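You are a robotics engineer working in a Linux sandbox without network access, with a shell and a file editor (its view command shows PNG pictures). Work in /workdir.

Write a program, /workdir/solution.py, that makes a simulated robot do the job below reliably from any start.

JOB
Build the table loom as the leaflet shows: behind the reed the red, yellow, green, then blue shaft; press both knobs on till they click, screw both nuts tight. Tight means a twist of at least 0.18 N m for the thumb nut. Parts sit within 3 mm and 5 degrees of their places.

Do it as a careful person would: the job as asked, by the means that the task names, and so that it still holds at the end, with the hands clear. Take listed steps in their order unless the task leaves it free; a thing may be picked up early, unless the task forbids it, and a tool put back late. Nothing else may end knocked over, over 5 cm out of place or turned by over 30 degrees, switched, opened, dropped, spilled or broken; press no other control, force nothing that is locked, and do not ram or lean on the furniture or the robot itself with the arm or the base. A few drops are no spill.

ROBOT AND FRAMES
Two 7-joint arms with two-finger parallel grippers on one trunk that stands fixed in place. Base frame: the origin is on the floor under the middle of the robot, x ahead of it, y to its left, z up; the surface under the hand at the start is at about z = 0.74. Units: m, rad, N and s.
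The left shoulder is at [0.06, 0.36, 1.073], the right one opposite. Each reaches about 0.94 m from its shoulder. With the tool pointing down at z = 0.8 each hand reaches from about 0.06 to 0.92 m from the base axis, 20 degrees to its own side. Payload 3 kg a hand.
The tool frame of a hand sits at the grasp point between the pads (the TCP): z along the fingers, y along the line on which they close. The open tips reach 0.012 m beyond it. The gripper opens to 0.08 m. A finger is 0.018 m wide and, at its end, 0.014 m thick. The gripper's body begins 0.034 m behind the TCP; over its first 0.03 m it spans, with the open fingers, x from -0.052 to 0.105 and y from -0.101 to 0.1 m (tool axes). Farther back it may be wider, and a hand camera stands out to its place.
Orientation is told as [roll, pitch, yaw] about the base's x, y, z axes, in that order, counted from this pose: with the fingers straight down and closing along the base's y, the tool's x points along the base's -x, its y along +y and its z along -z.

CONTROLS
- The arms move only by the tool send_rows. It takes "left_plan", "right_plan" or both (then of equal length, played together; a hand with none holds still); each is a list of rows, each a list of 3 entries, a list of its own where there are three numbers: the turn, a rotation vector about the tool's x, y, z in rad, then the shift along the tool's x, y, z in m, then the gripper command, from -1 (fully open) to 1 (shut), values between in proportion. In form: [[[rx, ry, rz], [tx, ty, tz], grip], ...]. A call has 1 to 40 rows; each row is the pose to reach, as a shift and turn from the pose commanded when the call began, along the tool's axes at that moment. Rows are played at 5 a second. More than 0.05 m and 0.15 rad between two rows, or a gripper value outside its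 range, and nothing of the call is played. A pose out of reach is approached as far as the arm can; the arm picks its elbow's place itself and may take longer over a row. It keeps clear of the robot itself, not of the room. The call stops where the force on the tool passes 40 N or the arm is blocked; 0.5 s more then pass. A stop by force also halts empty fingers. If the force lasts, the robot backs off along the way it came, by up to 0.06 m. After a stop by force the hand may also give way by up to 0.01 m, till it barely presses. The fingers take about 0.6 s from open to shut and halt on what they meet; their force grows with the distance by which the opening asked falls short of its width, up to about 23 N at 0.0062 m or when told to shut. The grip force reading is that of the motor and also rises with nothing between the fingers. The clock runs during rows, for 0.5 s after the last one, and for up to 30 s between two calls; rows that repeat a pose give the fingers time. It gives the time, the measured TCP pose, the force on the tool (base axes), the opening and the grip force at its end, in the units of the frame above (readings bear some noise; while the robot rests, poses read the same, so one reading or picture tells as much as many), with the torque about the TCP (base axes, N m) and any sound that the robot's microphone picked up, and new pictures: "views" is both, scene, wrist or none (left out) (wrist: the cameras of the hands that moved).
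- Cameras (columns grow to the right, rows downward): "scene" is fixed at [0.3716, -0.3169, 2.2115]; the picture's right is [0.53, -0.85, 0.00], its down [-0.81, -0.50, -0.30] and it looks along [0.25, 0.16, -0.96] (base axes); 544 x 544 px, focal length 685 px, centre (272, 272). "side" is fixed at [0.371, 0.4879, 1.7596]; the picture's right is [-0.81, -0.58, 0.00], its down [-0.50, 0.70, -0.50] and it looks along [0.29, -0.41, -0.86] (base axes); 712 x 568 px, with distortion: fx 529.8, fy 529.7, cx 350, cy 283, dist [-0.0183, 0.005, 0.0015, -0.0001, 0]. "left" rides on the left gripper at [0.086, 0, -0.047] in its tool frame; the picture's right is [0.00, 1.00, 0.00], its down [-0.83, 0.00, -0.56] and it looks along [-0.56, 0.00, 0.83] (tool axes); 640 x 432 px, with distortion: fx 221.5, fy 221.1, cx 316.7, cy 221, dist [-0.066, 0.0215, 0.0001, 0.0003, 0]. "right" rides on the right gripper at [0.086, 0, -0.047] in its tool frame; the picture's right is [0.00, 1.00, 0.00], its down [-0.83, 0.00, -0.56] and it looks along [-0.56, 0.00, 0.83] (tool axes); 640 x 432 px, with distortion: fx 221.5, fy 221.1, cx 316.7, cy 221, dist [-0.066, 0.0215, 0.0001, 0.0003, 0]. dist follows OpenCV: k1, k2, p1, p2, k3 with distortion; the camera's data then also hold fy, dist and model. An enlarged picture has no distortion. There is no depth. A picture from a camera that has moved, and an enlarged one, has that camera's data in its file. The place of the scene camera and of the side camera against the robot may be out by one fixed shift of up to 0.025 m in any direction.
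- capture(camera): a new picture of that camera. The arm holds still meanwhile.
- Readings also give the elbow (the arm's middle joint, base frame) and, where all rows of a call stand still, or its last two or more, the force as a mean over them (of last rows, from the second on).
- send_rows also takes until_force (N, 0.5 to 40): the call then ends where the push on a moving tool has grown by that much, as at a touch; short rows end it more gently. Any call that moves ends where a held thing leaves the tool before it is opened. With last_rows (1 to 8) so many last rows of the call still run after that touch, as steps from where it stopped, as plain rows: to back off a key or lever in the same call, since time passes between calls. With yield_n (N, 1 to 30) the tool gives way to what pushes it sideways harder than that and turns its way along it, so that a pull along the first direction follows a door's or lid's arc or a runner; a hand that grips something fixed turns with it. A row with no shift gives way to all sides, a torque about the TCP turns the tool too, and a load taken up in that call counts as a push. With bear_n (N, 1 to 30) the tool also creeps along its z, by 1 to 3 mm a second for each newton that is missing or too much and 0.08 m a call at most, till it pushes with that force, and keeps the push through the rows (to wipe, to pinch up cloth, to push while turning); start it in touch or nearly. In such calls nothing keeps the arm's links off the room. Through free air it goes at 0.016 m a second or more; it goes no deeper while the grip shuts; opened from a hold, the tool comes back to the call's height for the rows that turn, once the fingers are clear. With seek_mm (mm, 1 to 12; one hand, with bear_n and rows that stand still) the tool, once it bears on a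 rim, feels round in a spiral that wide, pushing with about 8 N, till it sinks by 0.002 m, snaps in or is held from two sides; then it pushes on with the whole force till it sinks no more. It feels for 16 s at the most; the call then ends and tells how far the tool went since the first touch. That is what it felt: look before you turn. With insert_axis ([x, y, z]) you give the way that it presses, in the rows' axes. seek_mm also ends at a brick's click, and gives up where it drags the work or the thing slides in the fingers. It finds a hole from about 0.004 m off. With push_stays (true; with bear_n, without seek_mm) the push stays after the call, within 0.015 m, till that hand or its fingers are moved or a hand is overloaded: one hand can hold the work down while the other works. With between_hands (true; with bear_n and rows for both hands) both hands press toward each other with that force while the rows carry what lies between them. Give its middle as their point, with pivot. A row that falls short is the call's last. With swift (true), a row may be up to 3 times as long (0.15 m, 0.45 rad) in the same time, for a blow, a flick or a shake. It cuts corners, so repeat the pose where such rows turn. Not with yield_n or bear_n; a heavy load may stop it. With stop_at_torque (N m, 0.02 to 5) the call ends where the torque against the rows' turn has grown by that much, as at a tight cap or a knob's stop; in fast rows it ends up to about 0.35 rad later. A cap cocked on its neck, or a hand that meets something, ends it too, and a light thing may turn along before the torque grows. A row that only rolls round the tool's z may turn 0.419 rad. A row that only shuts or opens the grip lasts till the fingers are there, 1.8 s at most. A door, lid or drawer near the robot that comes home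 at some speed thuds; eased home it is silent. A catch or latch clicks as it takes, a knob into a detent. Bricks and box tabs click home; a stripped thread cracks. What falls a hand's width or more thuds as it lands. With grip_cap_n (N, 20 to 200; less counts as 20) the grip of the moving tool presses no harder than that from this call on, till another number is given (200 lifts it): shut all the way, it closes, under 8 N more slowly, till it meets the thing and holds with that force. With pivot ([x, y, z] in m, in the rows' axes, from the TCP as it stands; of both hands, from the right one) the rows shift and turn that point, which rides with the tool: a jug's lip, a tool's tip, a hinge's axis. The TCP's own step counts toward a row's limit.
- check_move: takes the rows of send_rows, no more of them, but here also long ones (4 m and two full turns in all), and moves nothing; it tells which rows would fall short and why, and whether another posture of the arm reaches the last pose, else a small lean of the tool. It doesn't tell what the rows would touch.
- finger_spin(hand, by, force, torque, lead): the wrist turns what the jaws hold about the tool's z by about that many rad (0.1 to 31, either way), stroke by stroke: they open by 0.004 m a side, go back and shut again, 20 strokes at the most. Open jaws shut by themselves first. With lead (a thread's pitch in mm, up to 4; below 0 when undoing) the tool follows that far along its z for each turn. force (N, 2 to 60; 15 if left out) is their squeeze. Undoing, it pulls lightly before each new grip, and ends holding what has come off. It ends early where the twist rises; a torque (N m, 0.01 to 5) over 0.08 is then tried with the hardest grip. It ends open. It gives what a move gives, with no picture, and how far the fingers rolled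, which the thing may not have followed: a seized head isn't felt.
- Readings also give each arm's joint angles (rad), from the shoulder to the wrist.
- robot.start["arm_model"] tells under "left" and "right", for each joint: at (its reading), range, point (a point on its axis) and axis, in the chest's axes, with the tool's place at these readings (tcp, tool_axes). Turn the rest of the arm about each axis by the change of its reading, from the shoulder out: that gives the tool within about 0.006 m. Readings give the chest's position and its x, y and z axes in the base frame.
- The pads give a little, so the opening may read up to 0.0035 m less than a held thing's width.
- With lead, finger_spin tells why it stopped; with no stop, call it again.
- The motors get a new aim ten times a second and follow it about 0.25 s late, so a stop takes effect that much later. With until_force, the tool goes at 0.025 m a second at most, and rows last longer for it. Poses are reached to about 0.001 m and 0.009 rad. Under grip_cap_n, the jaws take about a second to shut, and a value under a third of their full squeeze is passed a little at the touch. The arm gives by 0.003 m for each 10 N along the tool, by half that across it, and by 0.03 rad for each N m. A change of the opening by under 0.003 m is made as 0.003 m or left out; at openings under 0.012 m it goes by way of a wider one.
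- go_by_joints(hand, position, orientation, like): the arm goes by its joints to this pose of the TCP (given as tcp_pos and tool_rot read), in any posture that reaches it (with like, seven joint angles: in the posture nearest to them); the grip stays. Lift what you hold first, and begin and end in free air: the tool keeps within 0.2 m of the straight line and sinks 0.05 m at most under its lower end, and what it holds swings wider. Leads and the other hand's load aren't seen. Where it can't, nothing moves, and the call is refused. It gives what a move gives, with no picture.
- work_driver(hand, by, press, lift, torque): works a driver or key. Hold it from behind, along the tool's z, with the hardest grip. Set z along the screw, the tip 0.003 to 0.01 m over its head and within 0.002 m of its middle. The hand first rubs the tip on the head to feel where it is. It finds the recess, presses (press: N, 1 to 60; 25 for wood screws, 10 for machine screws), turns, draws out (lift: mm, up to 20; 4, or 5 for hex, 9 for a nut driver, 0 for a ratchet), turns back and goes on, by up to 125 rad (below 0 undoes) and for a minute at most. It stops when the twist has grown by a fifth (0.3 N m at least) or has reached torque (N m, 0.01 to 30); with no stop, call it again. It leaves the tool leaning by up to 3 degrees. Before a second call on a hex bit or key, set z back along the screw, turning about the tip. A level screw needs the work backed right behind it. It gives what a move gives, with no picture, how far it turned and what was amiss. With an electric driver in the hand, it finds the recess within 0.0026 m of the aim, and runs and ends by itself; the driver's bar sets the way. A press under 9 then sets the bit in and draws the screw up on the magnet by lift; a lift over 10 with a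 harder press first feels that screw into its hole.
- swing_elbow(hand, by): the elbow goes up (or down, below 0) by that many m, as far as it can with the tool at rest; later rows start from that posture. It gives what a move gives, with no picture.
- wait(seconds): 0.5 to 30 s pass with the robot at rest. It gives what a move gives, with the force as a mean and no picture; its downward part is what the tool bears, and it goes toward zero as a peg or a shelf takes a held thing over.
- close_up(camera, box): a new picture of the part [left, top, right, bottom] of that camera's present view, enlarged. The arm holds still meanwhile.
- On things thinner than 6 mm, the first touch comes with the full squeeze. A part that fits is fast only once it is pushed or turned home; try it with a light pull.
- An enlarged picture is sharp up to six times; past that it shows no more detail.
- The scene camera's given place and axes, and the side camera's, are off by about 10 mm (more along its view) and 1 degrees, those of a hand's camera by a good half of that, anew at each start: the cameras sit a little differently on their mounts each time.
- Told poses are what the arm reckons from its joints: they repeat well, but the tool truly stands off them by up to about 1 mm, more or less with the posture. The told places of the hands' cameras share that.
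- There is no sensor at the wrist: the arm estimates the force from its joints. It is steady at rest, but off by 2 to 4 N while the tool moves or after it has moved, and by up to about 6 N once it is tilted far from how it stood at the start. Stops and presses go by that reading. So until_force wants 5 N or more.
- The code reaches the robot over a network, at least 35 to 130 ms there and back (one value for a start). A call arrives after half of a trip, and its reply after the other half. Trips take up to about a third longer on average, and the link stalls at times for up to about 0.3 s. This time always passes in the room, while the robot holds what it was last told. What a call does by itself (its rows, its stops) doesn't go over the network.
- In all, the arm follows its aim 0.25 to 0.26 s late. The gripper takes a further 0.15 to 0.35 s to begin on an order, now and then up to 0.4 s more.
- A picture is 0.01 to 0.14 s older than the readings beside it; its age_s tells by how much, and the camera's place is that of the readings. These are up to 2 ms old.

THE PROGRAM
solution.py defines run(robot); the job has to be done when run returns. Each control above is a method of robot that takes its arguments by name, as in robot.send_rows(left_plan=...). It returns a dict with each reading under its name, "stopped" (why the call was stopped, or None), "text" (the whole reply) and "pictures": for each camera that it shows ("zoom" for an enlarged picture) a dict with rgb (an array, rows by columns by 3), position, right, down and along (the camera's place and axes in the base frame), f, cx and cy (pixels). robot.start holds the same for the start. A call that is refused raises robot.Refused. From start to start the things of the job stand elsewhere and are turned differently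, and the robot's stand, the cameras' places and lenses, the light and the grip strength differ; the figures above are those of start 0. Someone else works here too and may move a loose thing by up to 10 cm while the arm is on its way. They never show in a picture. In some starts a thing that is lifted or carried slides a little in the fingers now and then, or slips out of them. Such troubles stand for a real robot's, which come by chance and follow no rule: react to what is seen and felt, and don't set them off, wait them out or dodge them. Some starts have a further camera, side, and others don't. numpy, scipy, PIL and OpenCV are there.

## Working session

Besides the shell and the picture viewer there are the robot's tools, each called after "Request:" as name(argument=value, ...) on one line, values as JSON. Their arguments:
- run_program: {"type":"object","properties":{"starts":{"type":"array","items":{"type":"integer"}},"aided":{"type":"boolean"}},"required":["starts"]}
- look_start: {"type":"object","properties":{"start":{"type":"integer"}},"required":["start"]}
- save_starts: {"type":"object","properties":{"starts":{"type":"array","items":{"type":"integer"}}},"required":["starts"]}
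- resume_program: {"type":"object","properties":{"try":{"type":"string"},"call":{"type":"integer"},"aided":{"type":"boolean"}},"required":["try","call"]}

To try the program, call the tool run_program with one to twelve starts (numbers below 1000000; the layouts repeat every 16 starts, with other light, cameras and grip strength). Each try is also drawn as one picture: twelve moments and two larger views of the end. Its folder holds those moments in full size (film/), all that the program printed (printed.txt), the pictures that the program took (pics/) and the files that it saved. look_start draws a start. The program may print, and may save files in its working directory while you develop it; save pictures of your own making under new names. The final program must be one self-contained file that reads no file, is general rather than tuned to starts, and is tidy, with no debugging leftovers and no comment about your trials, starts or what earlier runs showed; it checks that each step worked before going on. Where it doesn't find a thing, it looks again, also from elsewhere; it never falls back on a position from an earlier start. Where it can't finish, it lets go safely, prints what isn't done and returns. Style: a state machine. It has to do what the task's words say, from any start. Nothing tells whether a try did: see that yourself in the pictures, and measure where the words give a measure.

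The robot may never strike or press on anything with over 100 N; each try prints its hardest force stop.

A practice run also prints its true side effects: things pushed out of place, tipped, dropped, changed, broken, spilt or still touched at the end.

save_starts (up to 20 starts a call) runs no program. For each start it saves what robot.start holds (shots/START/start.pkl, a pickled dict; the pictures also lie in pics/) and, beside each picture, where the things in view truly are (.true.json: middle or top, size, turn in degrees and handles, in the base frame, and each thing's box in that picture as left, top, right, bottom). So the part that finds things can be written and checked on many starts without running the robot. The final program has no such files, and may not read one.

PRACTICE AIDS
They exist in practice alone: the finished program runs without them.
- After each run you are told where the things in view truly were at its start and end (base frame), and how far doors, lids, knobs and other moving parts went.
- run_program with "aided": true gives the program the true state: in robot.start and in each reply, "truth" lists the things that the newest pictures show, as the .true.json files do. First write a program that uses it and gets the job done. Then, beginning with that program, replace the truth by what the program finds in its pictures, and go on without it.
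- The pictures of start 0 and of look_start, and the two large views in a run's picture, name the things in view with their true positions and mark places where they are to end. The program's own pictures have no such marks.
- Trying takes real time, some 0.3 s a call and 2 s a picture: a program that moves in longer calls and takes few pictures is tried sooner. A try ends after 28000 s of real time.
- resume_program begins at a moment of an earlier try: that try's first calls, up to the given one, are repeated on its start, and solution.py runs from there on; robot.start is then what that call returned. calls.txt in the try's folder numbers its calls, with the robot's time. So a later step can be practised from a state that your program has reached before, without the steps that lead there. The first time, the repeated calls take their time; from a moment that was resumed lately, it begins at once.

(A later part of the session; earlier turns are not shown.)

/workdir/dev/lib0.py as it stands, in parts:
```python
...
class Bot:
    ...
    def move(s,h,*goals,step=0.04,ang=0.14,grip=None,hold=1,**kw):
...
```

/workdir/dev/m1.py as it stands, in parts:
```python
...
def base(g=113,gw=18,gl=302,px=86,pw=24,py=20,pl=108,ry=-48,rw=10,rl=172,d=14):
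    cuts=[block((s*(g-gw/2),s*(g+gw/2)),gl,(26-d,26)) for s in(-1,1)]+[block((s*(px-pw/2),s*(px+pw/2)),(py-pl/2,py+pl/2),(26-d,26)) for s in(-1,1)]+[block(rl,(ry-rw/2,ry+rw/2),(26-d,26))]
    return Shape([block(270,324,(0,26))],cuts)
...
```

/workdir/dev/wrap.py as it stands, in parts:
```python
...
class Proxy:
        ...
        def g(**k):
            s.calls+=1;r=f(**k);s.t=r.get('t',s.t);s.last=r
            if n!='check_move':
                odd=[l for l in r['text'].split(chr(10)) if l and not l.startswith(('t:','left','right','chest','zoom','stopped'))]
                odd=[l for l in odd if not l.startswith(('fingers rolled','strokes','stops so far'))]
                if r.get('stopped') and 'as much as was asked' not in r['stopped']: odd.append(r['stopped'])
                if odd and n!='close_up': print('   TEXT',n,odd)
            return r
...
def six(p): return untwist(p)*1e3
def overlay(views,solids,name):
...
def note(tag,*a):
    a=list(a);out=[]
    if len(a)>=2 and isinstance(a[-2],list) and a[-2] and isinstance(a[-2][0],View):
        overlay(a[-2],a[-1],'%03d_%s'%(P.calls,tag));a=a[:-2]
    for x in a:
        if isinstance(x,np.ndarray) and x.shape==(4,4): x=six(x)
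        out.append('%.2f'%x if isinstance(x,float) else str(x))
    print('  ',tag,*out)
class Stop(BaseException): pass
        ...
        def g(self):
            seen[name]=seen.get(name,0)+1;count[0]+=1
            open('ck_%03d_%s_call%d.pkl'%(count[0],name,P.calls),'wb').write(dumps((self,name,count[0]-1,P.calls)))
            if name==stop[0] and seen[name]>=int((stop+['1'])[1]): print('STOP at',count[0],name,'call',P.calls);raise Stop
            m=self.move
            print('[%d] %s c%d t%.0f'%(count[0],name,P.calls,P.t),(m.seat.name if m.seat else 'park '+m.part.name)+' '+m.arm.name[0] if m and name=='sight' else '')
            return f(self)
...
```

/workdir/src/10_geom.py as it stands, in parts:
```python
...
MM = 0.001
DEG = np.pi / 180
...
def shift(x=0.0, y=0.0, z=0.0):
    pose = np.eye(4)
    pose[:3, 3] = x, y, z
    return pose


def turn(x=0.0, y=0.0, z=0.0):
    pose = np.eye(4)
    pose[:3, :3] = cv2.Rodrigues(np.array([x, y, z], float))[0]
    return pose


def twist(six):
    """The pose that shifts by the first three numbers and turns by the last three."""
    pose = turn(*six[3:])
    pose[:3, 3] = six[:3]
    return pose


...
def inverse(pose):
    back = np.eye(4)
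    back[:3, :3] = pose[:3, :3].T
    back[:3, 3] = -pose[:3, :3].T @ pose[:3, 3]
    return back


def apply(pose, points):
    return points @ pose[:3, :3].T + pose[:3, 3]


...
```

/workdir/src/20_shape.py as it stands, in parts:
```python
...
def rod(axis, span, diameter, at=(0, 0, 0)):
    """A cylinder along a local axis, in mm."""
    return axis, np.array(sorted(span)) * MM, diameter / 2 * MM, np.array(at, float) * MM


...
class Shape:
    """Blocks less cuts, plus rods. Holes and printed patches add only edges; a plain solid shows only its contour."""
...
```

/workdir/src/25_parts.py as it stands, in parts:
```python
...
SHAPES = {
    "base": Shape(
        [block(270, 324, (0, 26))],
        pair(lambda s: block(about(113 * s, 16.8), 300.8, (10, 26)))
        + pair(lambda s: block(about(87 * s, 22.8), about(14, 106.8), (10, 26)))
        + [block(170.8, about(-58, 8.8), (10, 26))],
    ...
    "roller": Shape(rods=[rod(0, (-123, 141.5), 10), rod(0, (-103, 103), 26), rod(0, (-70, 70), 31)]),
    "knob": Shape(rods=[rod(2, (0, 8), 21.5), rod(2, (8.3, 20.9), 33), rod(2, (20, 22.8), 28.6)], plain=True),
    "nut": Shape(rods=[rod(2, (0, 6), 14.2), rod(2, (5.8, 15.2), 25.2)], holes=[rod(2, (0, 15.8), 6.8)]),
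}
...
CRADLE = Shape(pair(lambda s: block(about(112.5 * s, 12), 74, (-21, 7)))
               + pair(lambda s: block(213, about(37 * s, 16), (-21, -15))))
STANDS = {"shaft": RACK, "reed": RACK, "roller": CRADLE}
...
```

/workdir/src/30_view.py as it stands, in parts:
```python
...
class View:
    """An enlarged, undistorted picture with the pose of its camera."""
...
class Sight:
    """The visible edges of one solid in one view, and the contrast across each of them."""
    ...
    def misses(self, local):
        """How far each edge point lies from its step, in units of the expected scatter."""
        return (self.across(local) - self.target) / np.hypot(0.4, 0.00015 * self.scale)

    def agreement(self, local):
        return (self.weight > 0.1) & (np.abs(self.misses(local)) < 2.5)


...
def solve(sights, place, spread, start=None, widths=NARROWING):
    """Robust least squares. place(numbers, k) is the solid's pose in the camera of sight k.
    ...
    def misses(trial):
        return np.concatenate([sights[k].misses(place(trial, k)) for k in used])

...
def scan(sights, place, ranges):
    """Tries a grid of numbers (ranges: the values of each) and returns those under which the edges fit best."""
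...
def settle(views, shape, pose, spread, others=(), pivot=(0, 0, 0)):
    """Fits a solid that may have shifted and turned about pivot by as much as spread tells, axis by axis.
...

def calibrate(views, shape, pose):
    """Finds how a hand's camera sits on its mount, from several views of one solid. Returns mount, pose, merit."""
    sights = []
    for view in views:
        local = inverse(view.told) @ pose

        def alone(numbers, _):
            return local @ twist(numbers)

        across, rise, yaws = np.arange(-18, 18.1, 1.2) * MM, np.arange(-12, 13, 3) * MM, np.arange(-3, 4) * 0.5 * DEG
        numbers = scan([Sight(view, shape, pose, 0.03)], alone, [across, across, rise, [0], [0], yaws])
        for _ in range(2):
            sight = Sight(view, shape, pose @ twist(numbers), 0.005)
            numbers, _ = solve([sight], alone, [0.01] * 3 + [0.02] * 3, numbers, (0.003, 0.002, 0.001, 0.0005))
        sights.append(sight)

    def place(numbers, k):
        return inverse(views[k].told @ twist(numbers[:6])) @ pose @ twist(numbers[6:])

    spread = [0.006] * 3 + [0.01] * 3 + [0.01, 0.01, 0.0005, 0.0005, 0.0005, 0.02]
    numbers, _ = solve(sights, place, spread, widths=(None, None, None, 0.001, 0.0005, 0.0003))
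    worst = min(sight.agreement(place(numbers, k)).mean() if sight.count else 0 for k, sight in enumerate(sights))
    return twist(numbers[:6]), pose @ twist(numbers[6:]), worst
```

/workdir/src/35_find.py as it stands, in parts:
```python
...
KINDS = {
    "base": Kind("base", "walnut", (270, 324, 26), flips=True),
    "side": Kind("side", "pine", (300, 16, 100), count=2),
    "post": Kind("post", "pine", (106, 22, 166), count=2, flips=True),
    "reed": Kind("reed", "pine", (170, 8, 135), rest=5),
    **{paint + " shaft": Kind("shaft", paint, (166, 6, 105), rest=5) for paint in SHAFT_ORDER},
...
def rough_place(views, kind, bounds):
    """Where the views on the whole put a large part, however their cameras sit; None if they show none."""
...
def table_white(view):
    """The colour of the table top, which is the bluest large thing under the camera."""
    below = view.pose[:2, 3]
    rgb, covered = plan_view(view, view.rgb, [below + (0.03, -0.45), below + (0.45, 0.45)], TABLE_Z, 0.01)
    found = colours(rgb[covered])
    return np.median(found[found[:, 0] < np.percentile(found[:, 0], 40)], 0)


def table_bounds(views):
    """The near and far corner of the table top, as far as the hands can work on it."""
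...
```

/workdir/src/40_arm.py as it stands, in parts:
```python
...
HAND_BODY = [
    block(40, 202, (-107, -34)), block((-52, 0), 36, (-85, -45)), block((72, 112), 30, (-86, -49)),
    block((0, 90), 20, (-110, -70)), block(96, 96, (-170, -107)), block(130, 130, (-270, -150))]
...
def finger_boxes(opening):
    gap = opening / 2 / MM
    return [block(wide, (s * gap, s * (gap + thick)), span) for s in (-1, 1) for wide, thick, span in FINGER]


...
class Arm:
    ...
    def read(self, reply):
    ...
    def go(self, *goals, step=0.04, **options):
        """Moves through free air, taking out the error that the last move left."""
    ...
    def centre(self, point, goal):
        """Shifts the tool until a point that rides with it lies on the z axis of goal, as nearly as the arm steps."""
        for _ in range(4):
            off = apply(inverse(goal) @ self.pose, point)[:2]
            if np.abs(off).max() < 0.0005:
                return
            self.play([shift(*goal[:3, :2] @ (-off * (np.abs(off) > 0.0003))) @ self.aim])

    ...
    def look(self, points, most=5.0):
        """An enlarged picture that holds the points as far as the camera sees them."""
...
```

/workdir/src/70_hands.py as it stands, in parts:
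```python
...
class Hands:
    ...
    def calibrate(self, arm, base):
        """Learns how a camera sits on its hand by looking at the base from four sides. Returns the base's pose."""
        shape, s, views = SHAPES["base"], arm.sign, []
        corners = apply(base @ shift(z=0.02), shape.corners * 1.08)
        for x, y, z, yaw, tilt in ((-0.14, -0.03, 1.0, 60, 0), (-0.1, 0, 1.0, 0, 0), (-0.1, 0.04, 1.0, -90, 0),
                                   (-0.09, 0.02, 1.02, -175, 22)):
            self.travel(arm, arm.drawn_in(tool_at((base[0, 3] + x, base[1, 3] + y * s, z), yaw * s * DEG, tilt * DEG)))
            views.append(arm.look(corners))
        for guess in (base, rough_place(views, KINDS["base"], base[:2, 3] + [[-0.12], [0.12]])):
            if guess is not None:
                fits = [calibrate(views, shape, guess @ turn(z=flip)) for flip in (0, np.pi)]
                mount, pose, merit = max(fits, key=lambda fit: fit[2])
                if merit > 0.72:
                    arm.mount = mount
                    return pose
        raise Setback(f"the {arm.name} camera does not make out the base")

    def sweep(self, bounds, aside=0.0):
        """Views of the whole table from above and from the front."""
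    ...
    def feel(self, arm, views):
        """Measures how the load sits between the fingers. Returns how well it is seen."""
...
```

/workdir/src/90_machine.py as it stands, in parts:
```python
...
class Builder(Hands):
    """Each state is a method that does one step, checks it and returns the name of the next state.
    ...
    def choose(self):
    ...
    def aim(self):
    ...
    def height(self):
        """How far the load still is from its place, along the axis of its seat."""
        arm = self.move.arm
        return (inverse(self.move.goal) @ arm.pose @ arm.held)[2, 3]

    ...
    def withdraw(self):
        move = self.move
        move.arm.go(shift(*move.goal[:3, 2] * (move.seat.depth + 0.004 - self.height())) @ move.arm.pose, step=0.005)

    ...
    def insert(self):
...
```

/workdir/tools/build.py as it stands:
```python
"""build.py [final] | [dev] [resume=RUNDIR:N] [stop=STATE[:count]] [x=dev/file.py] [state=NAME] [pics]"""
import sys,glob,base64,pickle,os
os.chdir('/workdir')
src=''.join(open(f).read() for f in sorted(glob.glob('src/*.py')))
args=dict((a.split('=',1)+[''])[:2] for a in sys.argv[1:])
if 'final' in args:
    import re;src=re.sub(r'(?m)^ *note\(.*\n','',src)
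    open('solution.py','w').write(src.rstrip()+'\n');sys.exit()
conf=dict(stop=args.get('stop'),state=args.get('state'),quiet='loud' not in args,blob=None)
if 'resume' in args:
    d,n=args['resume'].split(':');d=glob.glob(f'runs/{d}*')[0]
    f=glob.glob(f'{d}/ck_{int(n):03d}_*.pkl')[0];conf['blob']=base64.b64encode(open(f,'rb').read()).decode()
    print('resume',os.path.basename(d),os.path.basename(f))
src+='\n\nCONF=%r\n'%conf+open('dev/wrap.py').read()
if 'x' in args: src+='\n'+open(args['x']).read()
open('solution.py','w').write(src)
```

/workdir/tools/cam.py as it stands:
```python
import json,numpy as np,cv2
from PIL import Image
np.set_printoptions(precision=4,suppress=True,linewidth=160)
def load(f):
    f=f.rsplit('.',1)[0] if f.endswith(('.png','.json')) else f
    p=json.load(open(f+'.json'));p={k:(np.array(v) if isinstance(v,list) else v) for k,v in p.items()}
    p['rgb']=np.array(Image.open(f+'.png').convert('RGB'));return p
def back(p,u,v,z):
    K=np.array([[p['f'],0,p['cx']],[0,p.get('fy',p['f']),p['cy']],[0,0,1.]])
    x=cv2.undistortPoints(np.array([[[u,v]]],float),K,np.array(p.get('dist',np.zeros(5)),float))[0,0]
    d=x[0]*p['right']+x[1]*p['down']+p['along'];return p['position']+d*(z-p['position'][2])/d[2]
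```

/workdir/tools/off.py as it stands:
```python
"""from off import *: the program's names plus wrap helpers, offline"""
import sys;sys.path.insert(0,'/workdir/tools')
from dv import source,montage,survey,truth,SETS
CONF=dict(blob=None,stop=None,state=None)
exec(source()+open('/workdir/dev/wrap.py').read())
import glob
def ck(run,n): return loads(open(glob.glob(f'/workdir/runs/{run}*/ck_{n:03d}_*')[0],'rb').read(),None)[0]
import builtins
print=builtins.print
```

View /workdir/tmp/ov_n.jpg

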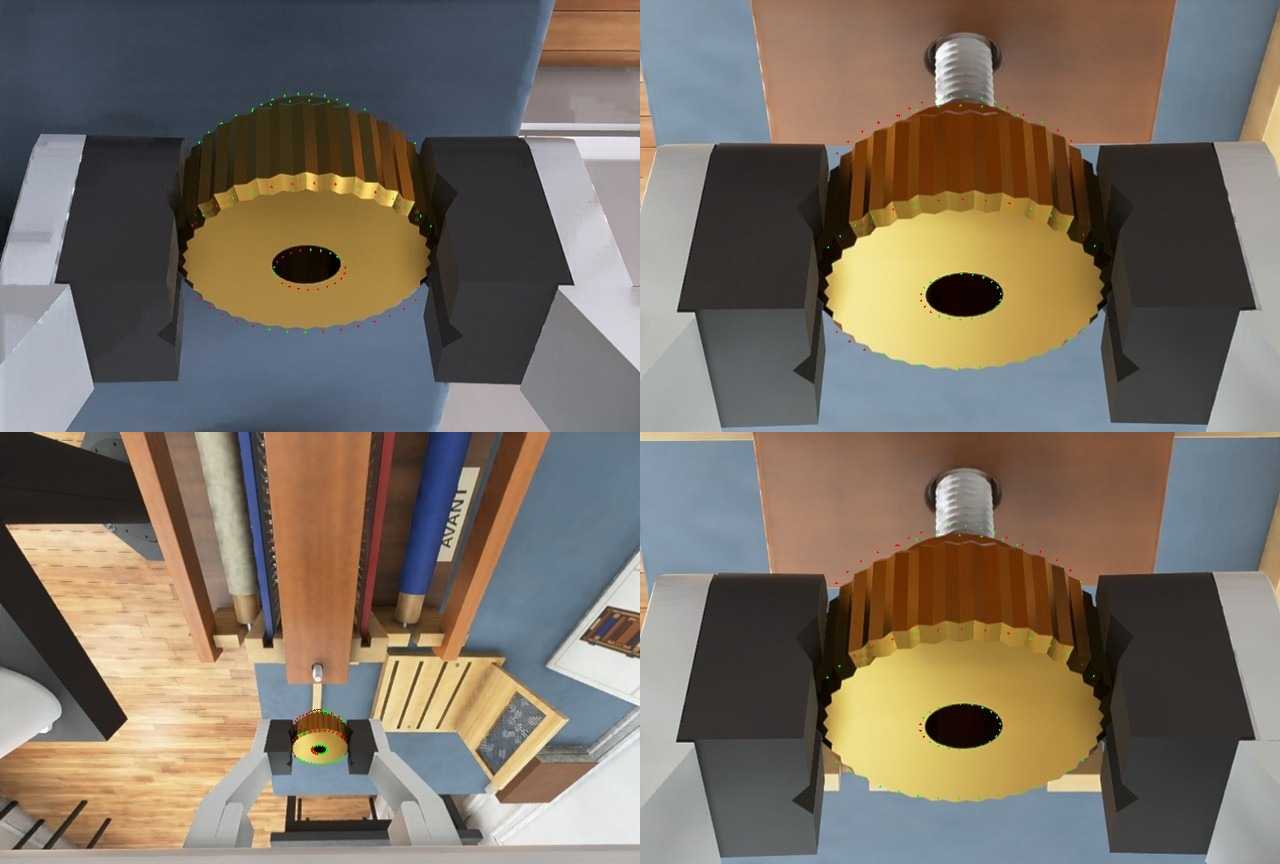

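```bash
cd /workdir && cat > dev/c8.py <<'E'
import sys;sys.path.insert(0,'tools')
from off import *
from cam import load,back
import os
def pics(run): return sorted(glob.glob(f'/workdir/runs/{run}/pics/*_zoom.png'))
cases=[]
for run,n,pic in (('035_start1001',15,39),('035_start1002',175,306),('035_start1002',175,310),('035_start1001',10,37),('035_start1002',12,24)):
    b=ck(run,n);arm=b.move.arm;v=View(load(pics(run)[pic]),arm.mount)
    tool=v.told@inverse(arm.lens);v.own=[(Shape(finger_boxes(arm.width)+HAND_BODY[:1]),tool)]
    cases.append((v,tool@arm.held,arm.load.name,arm.held))
os.chdir('tmp')
def nut(p): return Shape(rods=[rod(2,(0,6),p[0]),rod(2,(p[1],p[2]),p[3]),rod(2,(p[2],p[4]),p[5])],holes=[rod(2,(0,p[4]),p[6])])
def knob(p): return Shape(rods=[rod(2, (0, 8), p[0]), rod(2, (p[1], p[2]), p[3]), rod(2, (20, p[4]), p[5])], plain=True)
def score(S,cs):
    tot=0;out=[]
    for v,pose,_,_ in cs:
        q,m=settle([v],S,pose,np.array([.0008,.0004,.0002,.001,.001,0]))
        s=Sight(v,S,q,0.002);L=inverse(v.pose)@q;s.choose(L,0.0004)
        tot+=np.mean(np.exp(-0.5*s.misses(L)**2)*(s.weight>.1));out.append(six(inverse(pose)@q)[:3])
    return tot/len(cs),out
for make,p,cs in ((nut,[14,6.5,14.5,24.5,16,23,6.6],cases[:3]),(knob,[21.5,8.3,20.9,33,22.8,28.6],cases[3:])):
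  p=np.array(p,float);best=score(make(p),cs)[0]
  for step in (.6,.3,.3,.15):
    for j in range(len(p)):
        for s in (-1,1):
            while True:
                q=p.copy();q[j]+=s*step;m=score(make(q),cs)[0]
                if m>best+1e-3: best,p=m,q
                else: break
  print(p.round(2).tolist(),score(make(p),cs))
  for v,pose,_,_ in cs:
    for play in (.0005,.003,.009):
        q,m=settle([v],make(p),pose,np.array([play,.0003,play,.002,.002,0]));print('   ',play,round(m,2),six(inverse(pose)@q))
  if make is nut: overlay([c[0] for c in cs[:1]],[(make(p),cs[0][1])],'n1');overlay([c[0] for c in cs[1:2]],[(make(p),cs[1][1])],'n2')
E
OMP_NUM_THREADS=1 python3 dev/c8.py
```

```text
[11.3, 6.65, 14.5, 24.5, 16.0, 23.3, 6.45] (np.float64(0.7161315233178298), [array([-0.8, -0.3, -0.2]), array([-0.5,  0.3, -0. ]), array([-0.4,  0.3,  0. ])])
    0.0005 0.97 [-0.3 -0.2 -0.6  0.1  0.1  0. ]
    0.003 0.97 [-0.3 -0.2 -0.6  0.2  0.1  0. ]
    0.009 0.98 [-0.2 -0.2 -0.6  0.2  0.1  0. ]
    0.0005 0.96 [-0.3  0.2 -0.2 -0.2 -0.1 -0. ]
    0.003 0.97 [-0.5  0.2 -0.  -0.2 -0.   0. ]
    0.009 0.97 [-0.6  0.2 -0.  -0.1  0.   0. ]
    0.0005 0.94 [-0.3  0.2 -0.1 -0.2 -0.3  0. ]
    0.003 0.94 [-0.8  0.2  0.2 -0.2 -0.2 -0. ]
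    0.009 0.96 [-0.8  0.2  0.2 -0.2 -0.1  0. ]
[21.5, 8.3, 20.0, 33.0, 22.2, 28.0] (np.float64(0.7027410819409776), [array([-0.2,  0.2, -0. ]), array([0.5, 0.2, 0.1])])
    0.0005 0.95 [-0.1  0.2 -0.1 -0.1 -0.  -0. ]
    0.003 0.96 [-0.3  0.2  0.  -0.1  0.  -0. ]
    0.009 0.96 [-0.3  0.2  0.  -0.1  0.  -0. ]
    0.0005 0.94 [ 0.2  0.1  0.3 -0.   0.1  0. ]
    0.003 0.98 [ 0.5  0.1  0.2 -0.1  0.   0. ]
    0.009 0.96 [ 0.5  0.1  0.1 -0.1  0.   0. ]
```

View /workdir/runs/035_start1001/ov_279_aim.jpg

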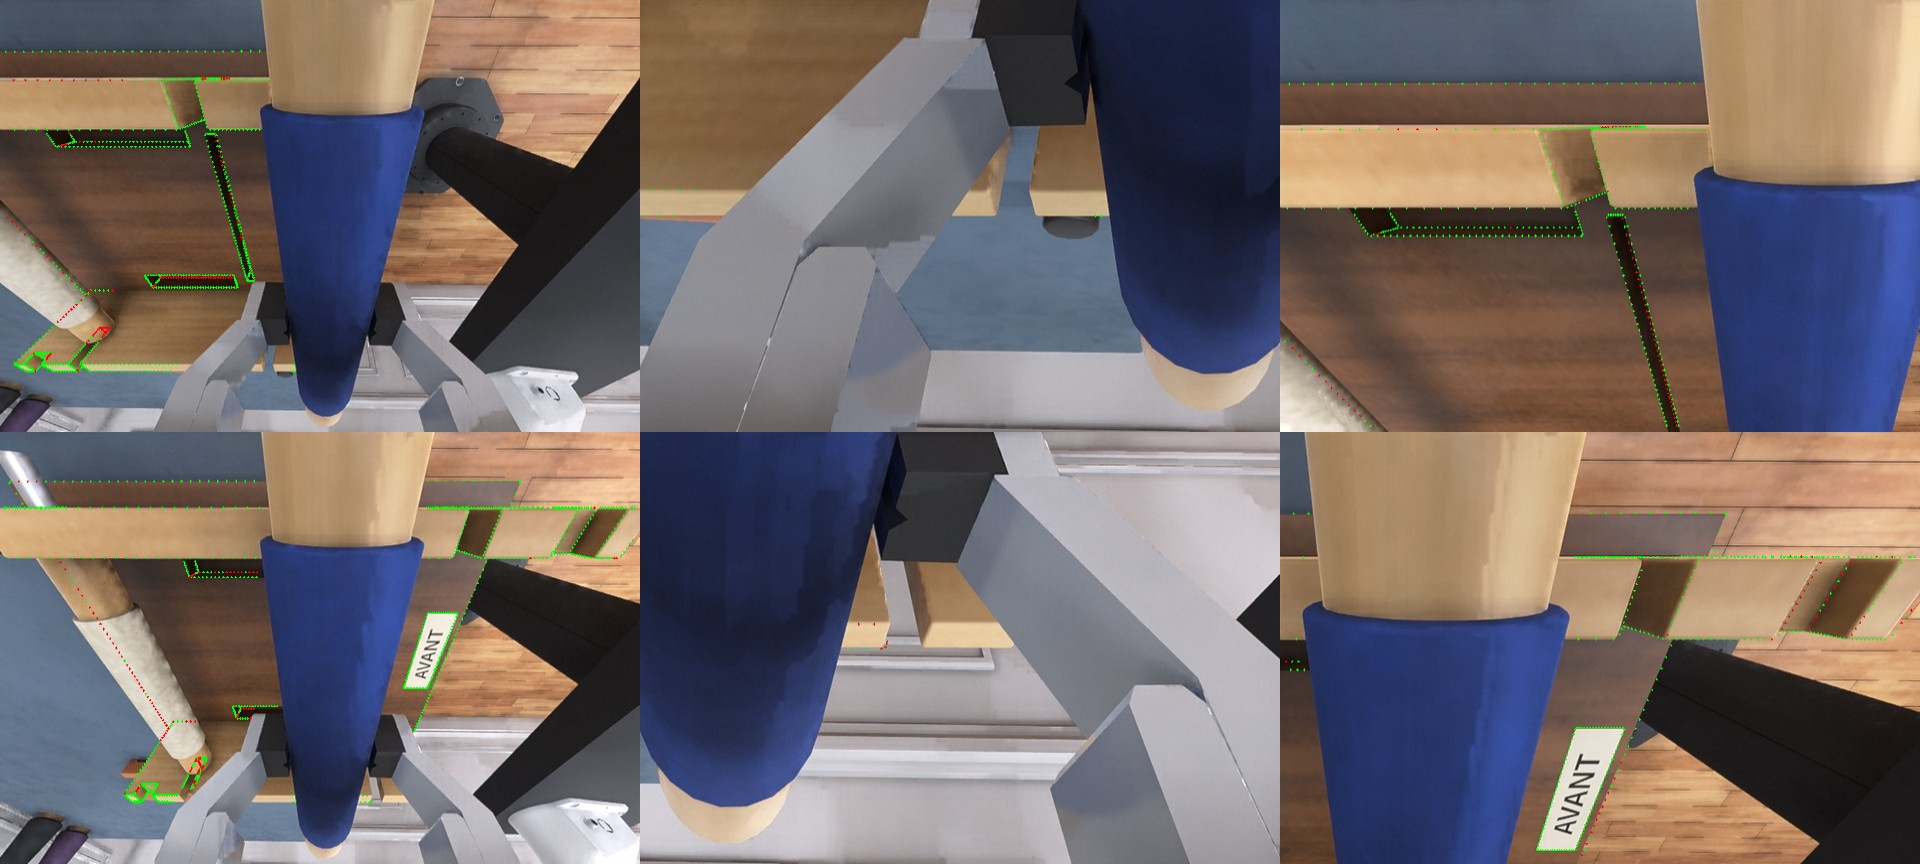

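```bash
cd /workdir && ls runs/035_start1003 | grep ck_0[12] | tr '\n' ' '; echo; ls runs/035_start1002 | grep ck_0[23] | tr '\n' ' '; sed -n 32,75p runs/035_start1003/log.txt | cut -c1-120
```

```text
ck_010_draw_call66.pkl ck_011_search_call70.pkl ck_012_choose_call77.pkl ck_013_sight_call77.pkl ck_014_take_call81.pkl ck_015_draw_call84.pkl ck_016_search_call87.pkl ck_017_choose_call93.pkl ck_018_sight_call93.pkl ck_019_take_call99.pkl ck_020_carry_call102.pkl ck_021_aim_call105.pkl ck_022_insert_call115.pkl ck_023_aim_call120.pkl ck_024_insert_call130.pkl ck_025_insert_call135.pkl ck_026_insert_call139.pkl ck_027_insert_call143.pkl ck_028_aim_call147.pkl ck_029_insert_call157.pkl 
ck_020_take_call95.pkl ck_021_carry_call98.pkl ck_022_aim_call100.pkl ck_023_insert_call110.pkl ck_024_aim_call117.pkl ck_025_insert_call127.pkl ck_026_insert_call132.pkl ck_027_insert_call136.pkl ck_028_insert_call140.pkl ck_029_release_call145.pkl ck_030_check_call147.pkl ck_031_choose_call150.pkl ck_032_sight_call150.pkl ck_033_take_call154.pkl ck_034_carry_call157.pkl ck_035_aim_call159.pkl ck_036_insert_call169.pkl ck_037_aim_call175.pkl ck_038_insert_call185.pkl ck_039_insert_call190.pkl [18] sight c93 t207 right side l
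   sight 0.67 [-2.3  0.5  0.  -0.3  0.3 -0.3]
[19] take c99 t217 
   take 16.00 [ 0.1 -0.3 -0.2  0.9  1.8  4.1]
[20] carry c102 t224 
   carry 16.00
[21] aim c105 t231 
   held 0.96 [ 2.  -0.  -0.6  0.1 -6.8  0.9]
   held 0.97 [-0.1 -0.3  0.1 -0.1  0.5  1. ]
   base 0.88 [-0.9 -1.7 -1.   1.5 -1.4  2.7]
   aim
   goal [0. 0. 0. 0. 0. 0.]
[22] insert c115 t238 
   over [-0.3  0.5 18.4 -2.8  7.1  1.7]
   held 0.97 [-0.1  0.1  0.2  0.   1.8 -1.6]
   sink False [-0.1  0.3 11.9 -5.8 15.9  0.1] [14.3  9.5] [ 3.4 -0.6  3.6]
[23] aim c120 t243 
   held 0.96 [0.2 0.  0.1 0.1 1.7 0. ]
   held 0.88 [ 0.3 -0.2 -0.2 -0.1 -0.   1.3]
   base 0.87 [ 0.  -0.   0.1  0.8 -0.3 -0. ]
   aim
   goal [0. 0. 0. 0. 0. 0.]
[24] insert c130 t250 
   over [-0.2 -0.3 19.1  1.4  1.3 -0.7]
   held 0.96 [-1.3 -0.   0.   0.   6.7 -0.5]
   sink False [-0.4  0.1 12.4 -0.6 13.   0.8] [14.4 10.5] [3.7 1.5 0.9]
[25] insert c135 t255 
   over [ 1.3 -0.1 19.9 -3.6 -0.   7.8]
   held 0.96 [-0.  -0.   0.2  0.1  0.7 -0.6]
   sink True [ 1.5 -0.5 17.3 -3.5 -0.3  7.2] [17.3 17.4] [ 1.2  1.1 -1.3]
[26] insert c139 t258 
   over [-1.1 -0.2 19.1 -4.6  0.7 -1.8]
   held 0.94 [-1.6  0.1 -0.6 -0.2 22.1  0.4]
   sink False [-3.2  0.1 10.3 -3.7 29.8 -1.4] [14.8  5.8] [2.1 0.  1.4]
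[27] insert c143 t262 
   over [ 0.1  1.  19.3  5.2  5.8 -1.3]
   held 0.97 [-0.4  0.   0.1 -0.2  2.1 -0.5]
   sink True [-0.4 -0.  11.8 -0.9 16.9  0. ] [14.3  9.3] [ 2.1  0.6 -1.8]
[28] aim c147 t266 
   held 0.94 [-0.1  0.1  0.  -0.1  1.3 -0.8]
   held 0.91 [ 0.4  0.2 -0.2 -0.3 -1.  -0.5]
   base 0.90 [-0.1 -0.  -0.   0.2  0.3 -0.8]
   aim
   goal [0. 0. 0. 0. 0. 0.]
```

```bash
cd /workdir && cat > dev/x_w.py <<'E'
def _insert(self):
    move=self.move;arm,part,seat=move.arm,move.part,move.seat
    def trial(dx,dy,ax,ay,rows=24):
        goal=move.goal@shift(dx*MM,dy*MM)
        arm.go(goal@shift(z=seat.depth+0.003)@inverse(arm.held),step=0.008);arm.centre(arm.held[:3,3],goal)
        o=six(inverse(move.goal)@arm.pose@arm.held)
        h=self.height();R=move.goal[:3,:3];t=P.t
        k=np.arange(1,rows+1)
        path=np.c_[ax*MM*np.sin(2*np.pi*k/8),ay*MM*np.sin(2*np.pi*k/6),seat.depth-0.001-h-0.004*k/rows]
        poses=[shift(*R@p)@arm.aim for p in path]+[shift(*R[:,2]*(0.009-h))@arm.aim]*2
        st=arm.play(poses if ax else poses[-2:],until_force=12)
        F=arm.force
        self.feel(arm,[arm.look(apply(arm.pose@arm.held,part.shape.corners))])
        ends=apply(inverse(move.goal)@part.pose,part.shape.bounds*(1,0,0))[:,2]*1e3
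        print('T',(dx,dy,ax,ay),'over',o[[0,1,4,5]],'OK ' if ends.max()<11.5 else 'BAD',bool(st),ends,six(inverse(move.goal)@part.pose)[:2],F,'%.1fs'%(P.t-t))
        self.withdraw()
    for ax,ay in ((2,0),(0,0),(2,0.9)):
        for dx,dy in ((0,0),(1,0),(-1,0),(1.8,0),(-1.8,0),(0,1),(0,-1)): trial(dx,dy,ax,ay)
        b0=self.bench.base.pose;self.aim();print('base moved',six(inverse(b0)@self.bench.base.pose))
    raise Stop
Builder.insert=_insert
E
python3 tools/build.py resume=035_start1003:22 x=dev/x_w.py
```

```text
resume 035_start1003 ck_022_insert_call115.pkl
```

Request:
resume_program(try="035_start1003", call=115)

```text
start 1003: the program ran to its end; ended at 434 s after 154 calls; force stops 0; side effects: loom side0 is still touched; picture: runs/037_start1003/film.png
truly, at the start (base frame, m): loom base middle [0.799, -0.065, 0.753], turned -97.0 degrees; loom side middle [0.805, 0.394, 0.79], turned -81.0 degrees; breast beam middle [0.72, 0.131, 0.753], turned 174.0 degrees; castle post middle [0.871, -0.505, 0.837], turned -77.0 degrees; loom side middle [0.848, 0.48, 0.79], turned -92.0 degrees; breast beam middle [0.841, 0.187, 0.753], turned -4.0 degrees; castle post middle [0.691, -0.555, 0.837], turned -109.0 degrees; cloth roller middle [0.588, -0.373, 0.761], turned 0.0 degrees; warp roller middle [0.662, -0.373, 0.761], turned 180.0 degrees; red heddle shaft middle [0.84, -0.34, 0.797], turned -90.0 degrees; yellow heddle shaft middle [0.756, -0.34, 0.797], turned -90.0 degrees; green heddle shaft middle [0.882, -0.34, 0.797], turned -90.0 degrees; blue heddle shaft middle [0.798, -0.34, 0.797], turned -90.0 degrees; loom reed middle [0.924, -0.34, 0.812], turned -90.0 degrees; reed cap middle [0.773, 0.25, 0.752], turned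 2.0 degrees; castle top middle [0.826, 0.312, 0.748], turned -5.0 degrees
truly, at the end (base frame, m): loom base middle [0.614, -0.058, 0.752], turned -91.0 degrees; loom side middle [0.613, -0.171, 0.835], turned -91.0 degrees; breast beam middle [0.72, 0.131, 0.753], turned 174.0 degrees; castle post middle [0.871, -0.505, 0.837], turned -77.0 degrees; loom side middle [0.848, 0.48, 0.79], turned -92.0 degrees; breast beam middle [0.841, 0.187, 0.753], turned -4.0 degrees; castle post middle [0.691, -0.555, 0.837], turned -109.0 degrees; cloth roller middle [0.588, -0.373, 0.761], turned 0.0 degrees; warp roller middle [0.662, -0.373, 0.761], turned -180.0 degrees; red heddle shaft middle [0.84, -0.34, 0.797], turned -90.0 degrees; yellow heddle shaft middle [0.756, -0.34, 0.797], turned -90.0 degrees; green heddle shaft middle [0.882, -0.34, 0.797], turned -90.0 degrees; blue heddle shaft middle [0.798, -0.34, 0.797], turned -90.0 degrees; loom reed middle [0.924, -0.34, 0.812], turned -90.0 degrees; reed cap middle [0.773, 0.25, 0.752], turned 2.0 degrees; castle top middle [0.826, 0.312, 0.748], turned -5.0 degrees
T (0, 0, 2, 0) over [-0.3  0.4  7.1  1.7] OK  False [8.5 8.6] [0.2 0.5] [ 2.2  0.8 -1.2] 5.8s
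T (1, 0, 2, 0) over [ 1.1  0.1  7.6 -0.1] OK  False [8.8 8.8] [ 1. -0.] [ 1.8  0.4 -2.6] 5.8s
T (-1, 0, 2, 0) over [-0.4 -0.  -0.2  0.6] BAD False [14.8  5.8] [-3.3 -0. ] [0.2 0.8 0.9] 5.8s
T (1.8, 0, 2, 0) over [ 1.3 -0.2  2.1  0.3] OK  False [9.  9.1] [ 2.1 -0.4] [ 0.4  0.4 -1.8] 5.8s
T (-1.8, 0, 2, 0) over [-1.8  0.4 -2.4  2.3] BAD False [14.4  5.4] [-5.2 -0.3] [ 1.9 -0.5  0.8] 5.8s
T (0, 1, 2, 0) over [-0.1  0.7  1.9  1.5] BAD False [13.   8.3] [-1.2  0. ] [1.9 0.2 0. ] 5.7s
T (0, -1, 2, 0) over [ 0.4 -0.8 -0.2  6.6] BAD False [13.1  8.6] [-0.8 -0.7] [1.7 3.3 0.2] 5.8s
base moved [ 0.5  0.6 -0.   0.6 -0.6  0.4]
T (0, 0, 0, 0) over [ 0.1 -0.2 -4.4  0.5] BAD False [14.7  4.5] [-3.6  0. ] [2.  1.8 0.7] 1.2s
T (1, 0, 0, 0) over [ 0.5 -0.3  7.  -0.5] OK  False [9.9 8. ] [1. 0.] [ 1.8 -0.1 -1.7] 1.2s
T (-1, 0, 0, 0) over [-1.3  0.  -2.5 -1.6] BAD False [14.7  3.3] [-4.9  0. ] [ 2.9 -0.8  1.3] 1.2s
T (1.8, 0, 0, 0) over [ 2.   0.3  0.2 -1.7] BAD False [ 3.8 15. ] [ 5.6 -0.2] [-1.5  0.6  0.6] 1.3s
T (-1.8, 0, 0, 0) over [-2.   0.5 -0.4  0.9] BAD False [14.1 11.7] [-0.6 -0.2] [4.1 0.1 1.8] 1.2s
T (0, 1, 0, 0) over [ 0.3  1.2 -0.8 -2. ] OK  False [8.9 9.3] [-0.1  0.3] [ 1.4 -2.  -0.1] 1.2s
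T (0, -1, 0, 0) over [ 0.1 -1.5  0.8 -2.2] BAD False [14.7 15.4] [ 0.8 -1.1] [-1.6  2.6  5.9] 1.2s
base moved [-0.1  0.1  0.   1.   0.2 -1.8]
T (0, 0, 2, 0.9) over [-0.3 -0.1 -1.5  3.8] OK  False [8.1 9.1] [-0.2 -0. ] [ 0.8  1.3 -1.8] 5.8s
T (1, 0, 2, 0.9) over [ 0.9 -0.2 -3.3  4.4] OK  False [10.1  9.1] [0.5 0.3] [ 0.9 -1.8 -2.6] 5.8s
T (-1, 0, 2, 0.9) over [-1.1  0.1 -3.5  1.3] BAD False [13.5 11.2] [-0.4 -0. ] [ 5.6 -0.1  2.4] 5.8s
T (1.8, 0, 2, 0.9) over [ 1.7 -0.  -1.2 -1.8] BAD False [ 5.2 14.8] [ 5.3 -0.6] [-0.5  1.1  0.4] 5.8s
T (-1.8, 0, 2, 0.9) over [-2.3 -0.   0.2  0.7] OK  False [8.5 8.9] [-1.5  0.1] [ 1.7  0.6 -1.7] 5.8s
T (0, 1, 2, 0.9) over [0.  0.3 1.6 0.1] OK  False [9.1 9. ] [-0.   0.4] [ 2.1  0.  -2.2] 5.8s
T (0, -1, 2, 0.9) over [ 0.2 -0.6 -1.5  0.3] OK  False [7.6 8.3] [-0.1 -1.1] [ 0.7  2.5 -2.2] 5.8s
base moved [ 0.5 -0.   0.2 -0.6 -1.6  0.1]
```

```bash
cd /workdir && cat > dev/x_w.py <<'E'
def _insert(self):
    move=self.move;arm,part,seat=move.arm,move.part,move.seat
    def trial(dx,dy,s,over,inset=2.5):
        goal=move.goal@shift(dx*MM,dy*MM)
        end=s*part.shape.bounds[1,0]
        def at(x,z,rise): return goal@shift(end+s*x*MM,0,z*MM)@turn(y=s*rise*MM/abs(2*end))@shift(-end)@inverse(arm.held)
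        t=P.t
        arm.go(at(-inset,19,8),step=0.008)
        o=six(inverse(move.goal)@arm.pose@arm.held)
        arm.aim=arm.pose
        way=[at(-inset,z,8) for z in (17,15,13,11,11)]+[at(x,11,8) for x in (-inset/2,0,over,over)]+[at(over,11,r) for r in (6,4,2,0,0)]+[at(0,9.5,0)]*2
        st=arm.play(way,until_force=12)
        F=arm.force
        self.feel(arm,[arm.look(apply(arm.pose@arm.held,part.shape.corners))])
        ends=apply(inverse(move.goal)@part.pose,part.shape.bounds*(1,0,0))[:,2]*1e3
        print('T',(dx,dy,s,over),'OK ' if ends.max()<12.5 else 'BAD',bool(st),ends,six(inverse(move.goal)@part.pose)[:2],F,'%.1fs'%(P.t-t))
        self.withdraw()
    for s,over in ((1,1.2),(-1,1.2),(1,2.0)):
        for dx,dy in ((0,0),(1,0),(-1,0),(1.8,0),(-1.8,0),(0,1),(0,-1)): trial(dx,dy,s,over)
        b0=self.bench.base.pose;self.aim();print('base moved',six(inverse(b0)@self.bench.base.pose))
    raise Stop
Builder.insert=_insert
E
python3 tools/build.py resume=035_start1003:22 x=dev/x_w.py
```

```text
resume 035_start1003 ck_022_insert_call115.pkl
```

Request:
resume_program(try="035_start1003", call=115)

```text
start 1003: the program ran to its end; ended at 393 s after 118 calls; force stops 0; side effects: loom side0 is still touched; picture: runs/038_start1003/film.png
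truly, at the start (base frame, m): loom base middle [0.799, -0.065, 0.753], turned -97.0 degrees; loom side middle [0.805, 0.394, 0.79], turned -81.0 degrees; breast beam middle [0.72, 0.131, 0.753], turned 174.0 degrees; castle post middle [0.871, -0.505, 0.837], turned -77.0 degrees; loom side middle [0.848, 0.48, 0.79], turned -92.0 degrees; breast beam middle [0.841, 0.187, 0.753], turned -4.0 degrees; castle post middle [0.691, -0.555, 0.837], turned -109.0 degrees; cloth roller middle [0.588, -0.373, 0.761], turned 0.0 degrees; warp roller middle [0.662, -0.373, 0.761], turned 180.0 degrees; red heddle shaft middle [0.84, -0.34, 0.797], turned -90.0 degrees; yellow heddle shaft middle [0.756, -0.34, 0.797], turned -90.0 degrees; green heddle shaft middle [0.882, -0.34, 0.797], turned -90.0 degrees; blue heddle shaft middle [0.798, -0.34, 0.797], turned -90.0 degrees; loom reed middle [0.924, -0.34, 0.812], turned -90.0 degrees; reed cap middle [0.773, 0.25, 0.752], turned 2.0 degrees; castle top middle [0.826, 0.312, 0.748], turned -5.0 degrees
truly, at the end (base frame, m): loom base middle [0.614, -0.057, 0.752], turned -91.0 degrees; loom side middle [0.612, -0.17, 0.835], turned -91.0 degrees; breast beam middle [0.72, 0.131, 0.753], turned 174.0 degrees; castle post middle [0.871, -0.505, 0.837], turned -77.0 degrees; loom side middle [0.848, 0.48, 0.79], turned -92.0 degrees; breast beam middle [0.841, 0.187, 0.753], turned -4.0 degrees; castle post middle [0.691, -0.555, 0.837], turned -109.0 degrees; cloth roller middle [0.588, -0.373, 0.761], turned 0.0 degrees; warp roller middle [0.662, -0.373, 0.761], turned -180.0 degrees; red heddle shaft middle [0.84, -0.34, 0.797], turned -90.0 degrees; yellow heddle shaft middle [0.756, -0.34, 0.797], turned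 -90.0 degrees; green heddle shaft middle [0.882, -0.34, 0.797], turned -90.0 degrees; blue heddle shaft middle [0.798, -0.34, 0.797], turned -90.0 degrees; loom reed middle [0.924, -0.34, 0.812], turned -90.0 degrees; reed cap middle [0.773, 0.25, 0.752], turned 2.0 degrees; castle top middle [0.826, 0.312, 0.748], turned -5.0 degrees
T (0, 0, 1, 1.2) OK  False [10.1  9.8] [0.6 0.1] [ 2.5  0.7 -1.2] 242.9s
T (1, 0, 1, 1.2) OK  False [9.7 9.8] [1.4 0.2] [ 1.1  0.4 -2.4] 4.8s
T (-1, 0, 1, 1.2) BAD False [14.  10.4] [ 0.7 -0.1] [5.4 0.5 3.4] 4.8s
T (1.8, 0, 1, 1.2) OK  False [10.3  9.9] [ 2.1 -0.1] [ 0.8  0.1 -1.3] 4.8s
T (-1.8, 0, 1, 1.2) BAD False [14.8  4.7] [-5.  -0.1] [ 2.8 -1.5 -0.4] 4.9s
T (0, 1, 1, 1.2) BAD False [13.3 12.3] [1.9 1. ] [ 5.1 -2.1  2.6] 4.8s
T (0, -1, 1, 1.2) BAD True [15.4 18.1] [ 2.9 -1. ] [0.8 1.6 0.5] 3.2s
base moved [-0.7  0.5  0.1  1.  -0.6  1.3]
T (0, 0, -1, 1.2) OK  False [8.2 8.8] [-0.6 -0.5] [ 3.3  0.5 -3.4] 5.0s
T (1, 0, -1, 1.2) OK  False [10.1  8.6] [ 0.4 -0.2] [-0.9  0.6 -2.2] 4.8s
T (-1, 0, -1, 1.2) OK  False [ 9.  10.3] [-0.7 -0.3] [ 2.2  1.9 -1.6] 4.8s
T (1.8, 0, -1, 1.2) OK  False [10.2  9.4] [ 1.1 -0.4] [-1.9  0.7 -1.5] 4.8s
T (-1.8, 0, -1, 1.2) BAD False [14.6  5.4] [-4.8 -0.4] [ 1.2 -0.8  0.1] 4.8s
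T (0, 1, -1, 1.2) OK  False [10.5 10.3] [-0.7 -0.2] [-0.4 -2.2 -0.3] 4.9s
T (0, -1, -1, 1.2) OK  False [12.4 10.3] [-0.4 -0.5] [3.2 0.1 0.6] 4.8s
base moved [ 0.6 -1.  -0.1 -1.  -1.1 -5.8]
T (0, 0, 1, 2.0) OK  False [9.4 9.8] [1.  0.1] [ 4.3 -1.7 -1.5] 5.0s
T (1, 0, 1, 2.0) OK  False [8.6 8.8] [ 1.9 -0.2] [ 2.1  1.5 -2.9] 4.8s
T (-1, 0, 1, 2.0) OK  False [ 8.8 11.4] [ 1.1 -0.2] [ 4.8  2.  -1. ] 5.0s
T (1.8, 0, 1, 2.0) OK  False [ 8.9 10.4] [2.6 0.1] [ 2.1 -0.9 -0.9] 4.8s
T (-1.8, 0, 1, 2.0) BAD False [14.9  5.1] [-4.7 -0.3] [ 2.4 -1.5 -2.2] 4.8s
T (0, 1, 1, 2.0) BAD False [13.2 12.2] [2.6 0.2] [ 5.8 -0.8  1.1] 4.8s
T (0, -1, 1, 2.0) OK  False [ 9.7 10.5] [ 1.8 -0.5] [ 5.2  1.8 -1.1] 4.8s
base moved [-0.1  1.   0.3  0.6 -0.8  1.7]
```

```bash
cd /workdir && cp -r src src_ctx6 && python3 - <<'E'
import re
def sub(f,a,b):
    s=open(f).read();assert s.count(a)==1,(f,a,s.count(a));open(f,'w').write(s.replace(a,b))
f='src/25_parts.py'
sub(f,'''rod(2, (8.3, 20.9), 33), rod(2, (20, 22.8), 28.6)]''','''rod(2, (8.3, 20), 33), rod(2, (20, 22.2), 28)]''')
sub(f,'''Shape(rods=[rod(2, (0, 6), 14.2), rod(2, (5.8, 15.2), 25.2)], holes=[rod(2, (0, 15.8), 6.8)]),''',
 '''Shape(rods=[rod(2, (0, 6.6), 13.6), rod(2, (6.6, 14.5), 24.5), rod(2, (14.5, 16), 23.3)],
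                 holes=[rod(2, (0, 16), 6.45)]),''')
sub(f,'(-21, -15))))','(-21, -13))))')

f='src/30_view.py'
s=open(f).read();a=s.index('def calibrate(views')
s=s[:a]+'''def calibrate(views, shape, mount, pose):
    """Refines how a hand's camera sits on its mount, from several views of one solid. Returns mount, pose, merit."""
    sights = []
    for view in views:
        view.pose = view.told @ mount
        local = inverse(view.pose) @ pose

        def alone(numbers, _):
            return local @ twist(numbers)

        across, rise, yaws = np.arange(-18, 18.1, 1.2) * MM, np.arange(-12, 13, 3) * MM, np.arange(-3, 4) * 0.5 * DEG
        numbers = scan([Sight(view, shape, pose, 0.03)], alone, [across, across, rise, [0], [0], yaws])
        for _ in range(2):
            sight = Sight(view, shape, pose @ twist(numbers), 0.005)
            numbers, _ = solve([sight], alone, [0.01] * 3 + [0.02] * 3, numbers, (0.003, 0.002, 0.001, 0.0005))
        sights.append(sight)

    def place(numbers, k):
        return inverse(views[k].pose @ twist(numbers[:6])) @ pose @ twist(numbers[6:])

    spread = [0.006] * 3 + [0.01] * 3 + [0.01, 0.01, 0.0005, 0.0005, 0.0005, 0.02]
    numbers, _ = solve(sights, place, spread, widths=(None, None, None, 0.001, 0.0005, 0.0003))
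    worst = min(sight.agreement(place(numbers, k)).mean() if sight.count else 0 for k, sight in enumerate(sights))
    return mount @ twist(numbers[:6]), pose @ twist(numbers[6:]), worst


'''
open(f,'w').write(s)

f='src/70_hands.py'
sub(f,'''        for guess in (base, rough_place(views, KINDS["base"], base[:2, 3] + [[-0.12], [0.12]])):
            if guess is not None:
                fits = [calibrate(views, shape, guess @ turn(z=flip)) for flip in (0, np.pi)]
                mount, pose, merit = max(fits, key=lambda fit: fit[2])
                if merit > 0.72:
                    arm.mount = mount
                    return pose
''','''        for guess in (base, rough_place(views, KINDS["base"], base[:2, 3] + [[-0.12], [0.12]])):
            fits = [] if guess is None else [(np.eye(4), guess @ turn(z=flip)) for flip in (0, np.pi)]
            for _ in range(3 if fits else 0):
                fits = [calibrate(views, shape, *fit[:2]) for fit in fits]
                mount, pose, merit = max(fits, key=lambda fit: fit[2])
                note("calibrate", merit, mount, pose)
                if merit > 0.72:
                    arm.mount = mount
                    return pose
''')
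E
cat > dev/c2.py <<'E'
import sys;sys.path.insert(0,'tools')
from off import *
from cam import load
import os
os.chdir('tmp')
fs=sorted(glob.glob('/workdir/runs/035_start1001/pics/0*_zoom.png'))
def V(n): return View(load(fs[n]))
for k in (0,8,16):
    first=[V(k+n) for n in range(4)]
    for a in (0,2): first[a].white=first[a+1].white=table_white(first[a])
    tb=table_bounds(first);g=rough_place(first,KINDS['base'],tb);print(k,'rough',six(g))
    views=[V(k+4+n) for n in range(4)]
    for v in views: v.white=first[2].white
    for flip in (0,np.pi):
        fit=np.eye(4),g@turn(z=flip)
        for it in range(3):
            t=time.time();fit=calibrate(views,SHAPES['base'],*fit[:2])
            print('   ',flip,it,six(fit[0]),six(fit[1]),round(fit[2],2),'%.1fs'%(time.time()-t))
E
OMP_NUM_THREADS=1 python3 dev/c2.py
```

```text
0 rough [ 769.7  -91.7  740.     0.     0.  1567.9]
    0 0 [ -3.9   9.5   9.1 -12.7  -3.1  -2.5] [ 780.2 -100.7  739.9   -0.     0.2 1567.1] 0.34 1.0s
    0 1 [ -4.    9.6   9.  -12.2  -3.   -3.6] [ 780.1 -100.5  739.8   -0.1    0.5 1567.6] 0.64 0.9s
    0 2 [ -4.    9.6   9.  -12.2  -2.9  -3.6] [ 780.1 -100.5  739.8   -0.1    0.7 1567.6] 0.64 0.9s
    3.141592653589793 0 [ -3.9   9.2   8.9 -13.3  -3.3  -3. ] [  780.   -100.6   739.9    -0.4    -0.  -1574.1] 0.5 1.1s
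    3.141592653589793 1 [ -4.2   9.2   9.  -13.   -2.4  -4. ] [  780.   -100.5   739.7    -0.7     0.  -1573.4] 0.85 1.0s
    3.141592653589793 2 [ -4.2   9.2   9.1 -13.   -2.4  -4. ] [  780.   -100.5   739.6    -0.9     0.  -1573.3] 0.85 1.1s
8 rough [ 769.   -92.3  740.     0.     0.  1567.9]
    0 0 [ -4.3   9.1   8.3 -14.   -2.1  -4. ] [ 780.  -100.1  740.1   -0.     0.1 1568.7] 0.34 1.0s
    0 1 [ -5.2   9.1   9.1 -13.    0.8  -4.9] [ 780.1 -100.   739.4    0.1    0.2 1570.6] 0.63 0.9s
    0 2 [ -5.2   8.9   9.4 -13.2   0.8  -4.9] [ 780.2 -100.   739.     0.1    0.2 1570.6] 0.63 1.0s
    3.141592653589793 0 [ -4.8   9.3   8.5 -13.7  -0.2  -5.1] [  780.1  -100.    740.1    -0.      0.2 -1571. ] 0.5 0.9s
    3.141592653589793 1 [ -4.9   8.6   9.5 -13.9  -0.1  -4.6] [  780.1  -100.1   739.     -0.1     0.3 -1571.6] 0.85 1.0s
    3.141592653589793 2 [ -4.9   8.4   9.8 -14.1  -0.   -4.8] [  780.1  -100.1   738.7    -0.1     0.3 -1571.5] 0.85 0.9s
16 rough [ 775.   -89.   740.     0.     0.  1560.2]
    0 0 [ 10.8   2.9   5.1 -13.5 -58.2  72.2] [ 776.9 -103.7  740.    -0.3   -0.1 1474.7] 0.23 1.0s
    0 1 [ -3.8   9.2   9.3 -12.9  -3.7  -2.4] [ 780.4 -100.5  739.7   -0.     0.2 1566. ] 0.59 1.0s
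    0 2 [ -4.1   9.2   9.7 -12.3  -2.7  -3.1] [ 780.4 -100.5  739.2    0.1    0.4 1567.2] 0.64 0.9s
    3.141592653589793 0 [  4.3   4.2   6.2 -14.2 -38.2  53.7] [  778.3  -103.2   740.2     0.4    -0.1 -1640.4] 0.3 1.0s
    3.141592653589793 1 [ -4.2   8.9   9.7 -12.8  -2.7  -2.8] [  780.3  -100.5   739.2    -0.      0.2 -1574.8] 0.85 1.0s
    3.141592653589793 2 [ -4.3   8.7   9.9 -12.9  -2.2  -3.5] [  780.3  -100.4   738.9    -0.3     0.3 -1574. ] 0.84 1.0s
```

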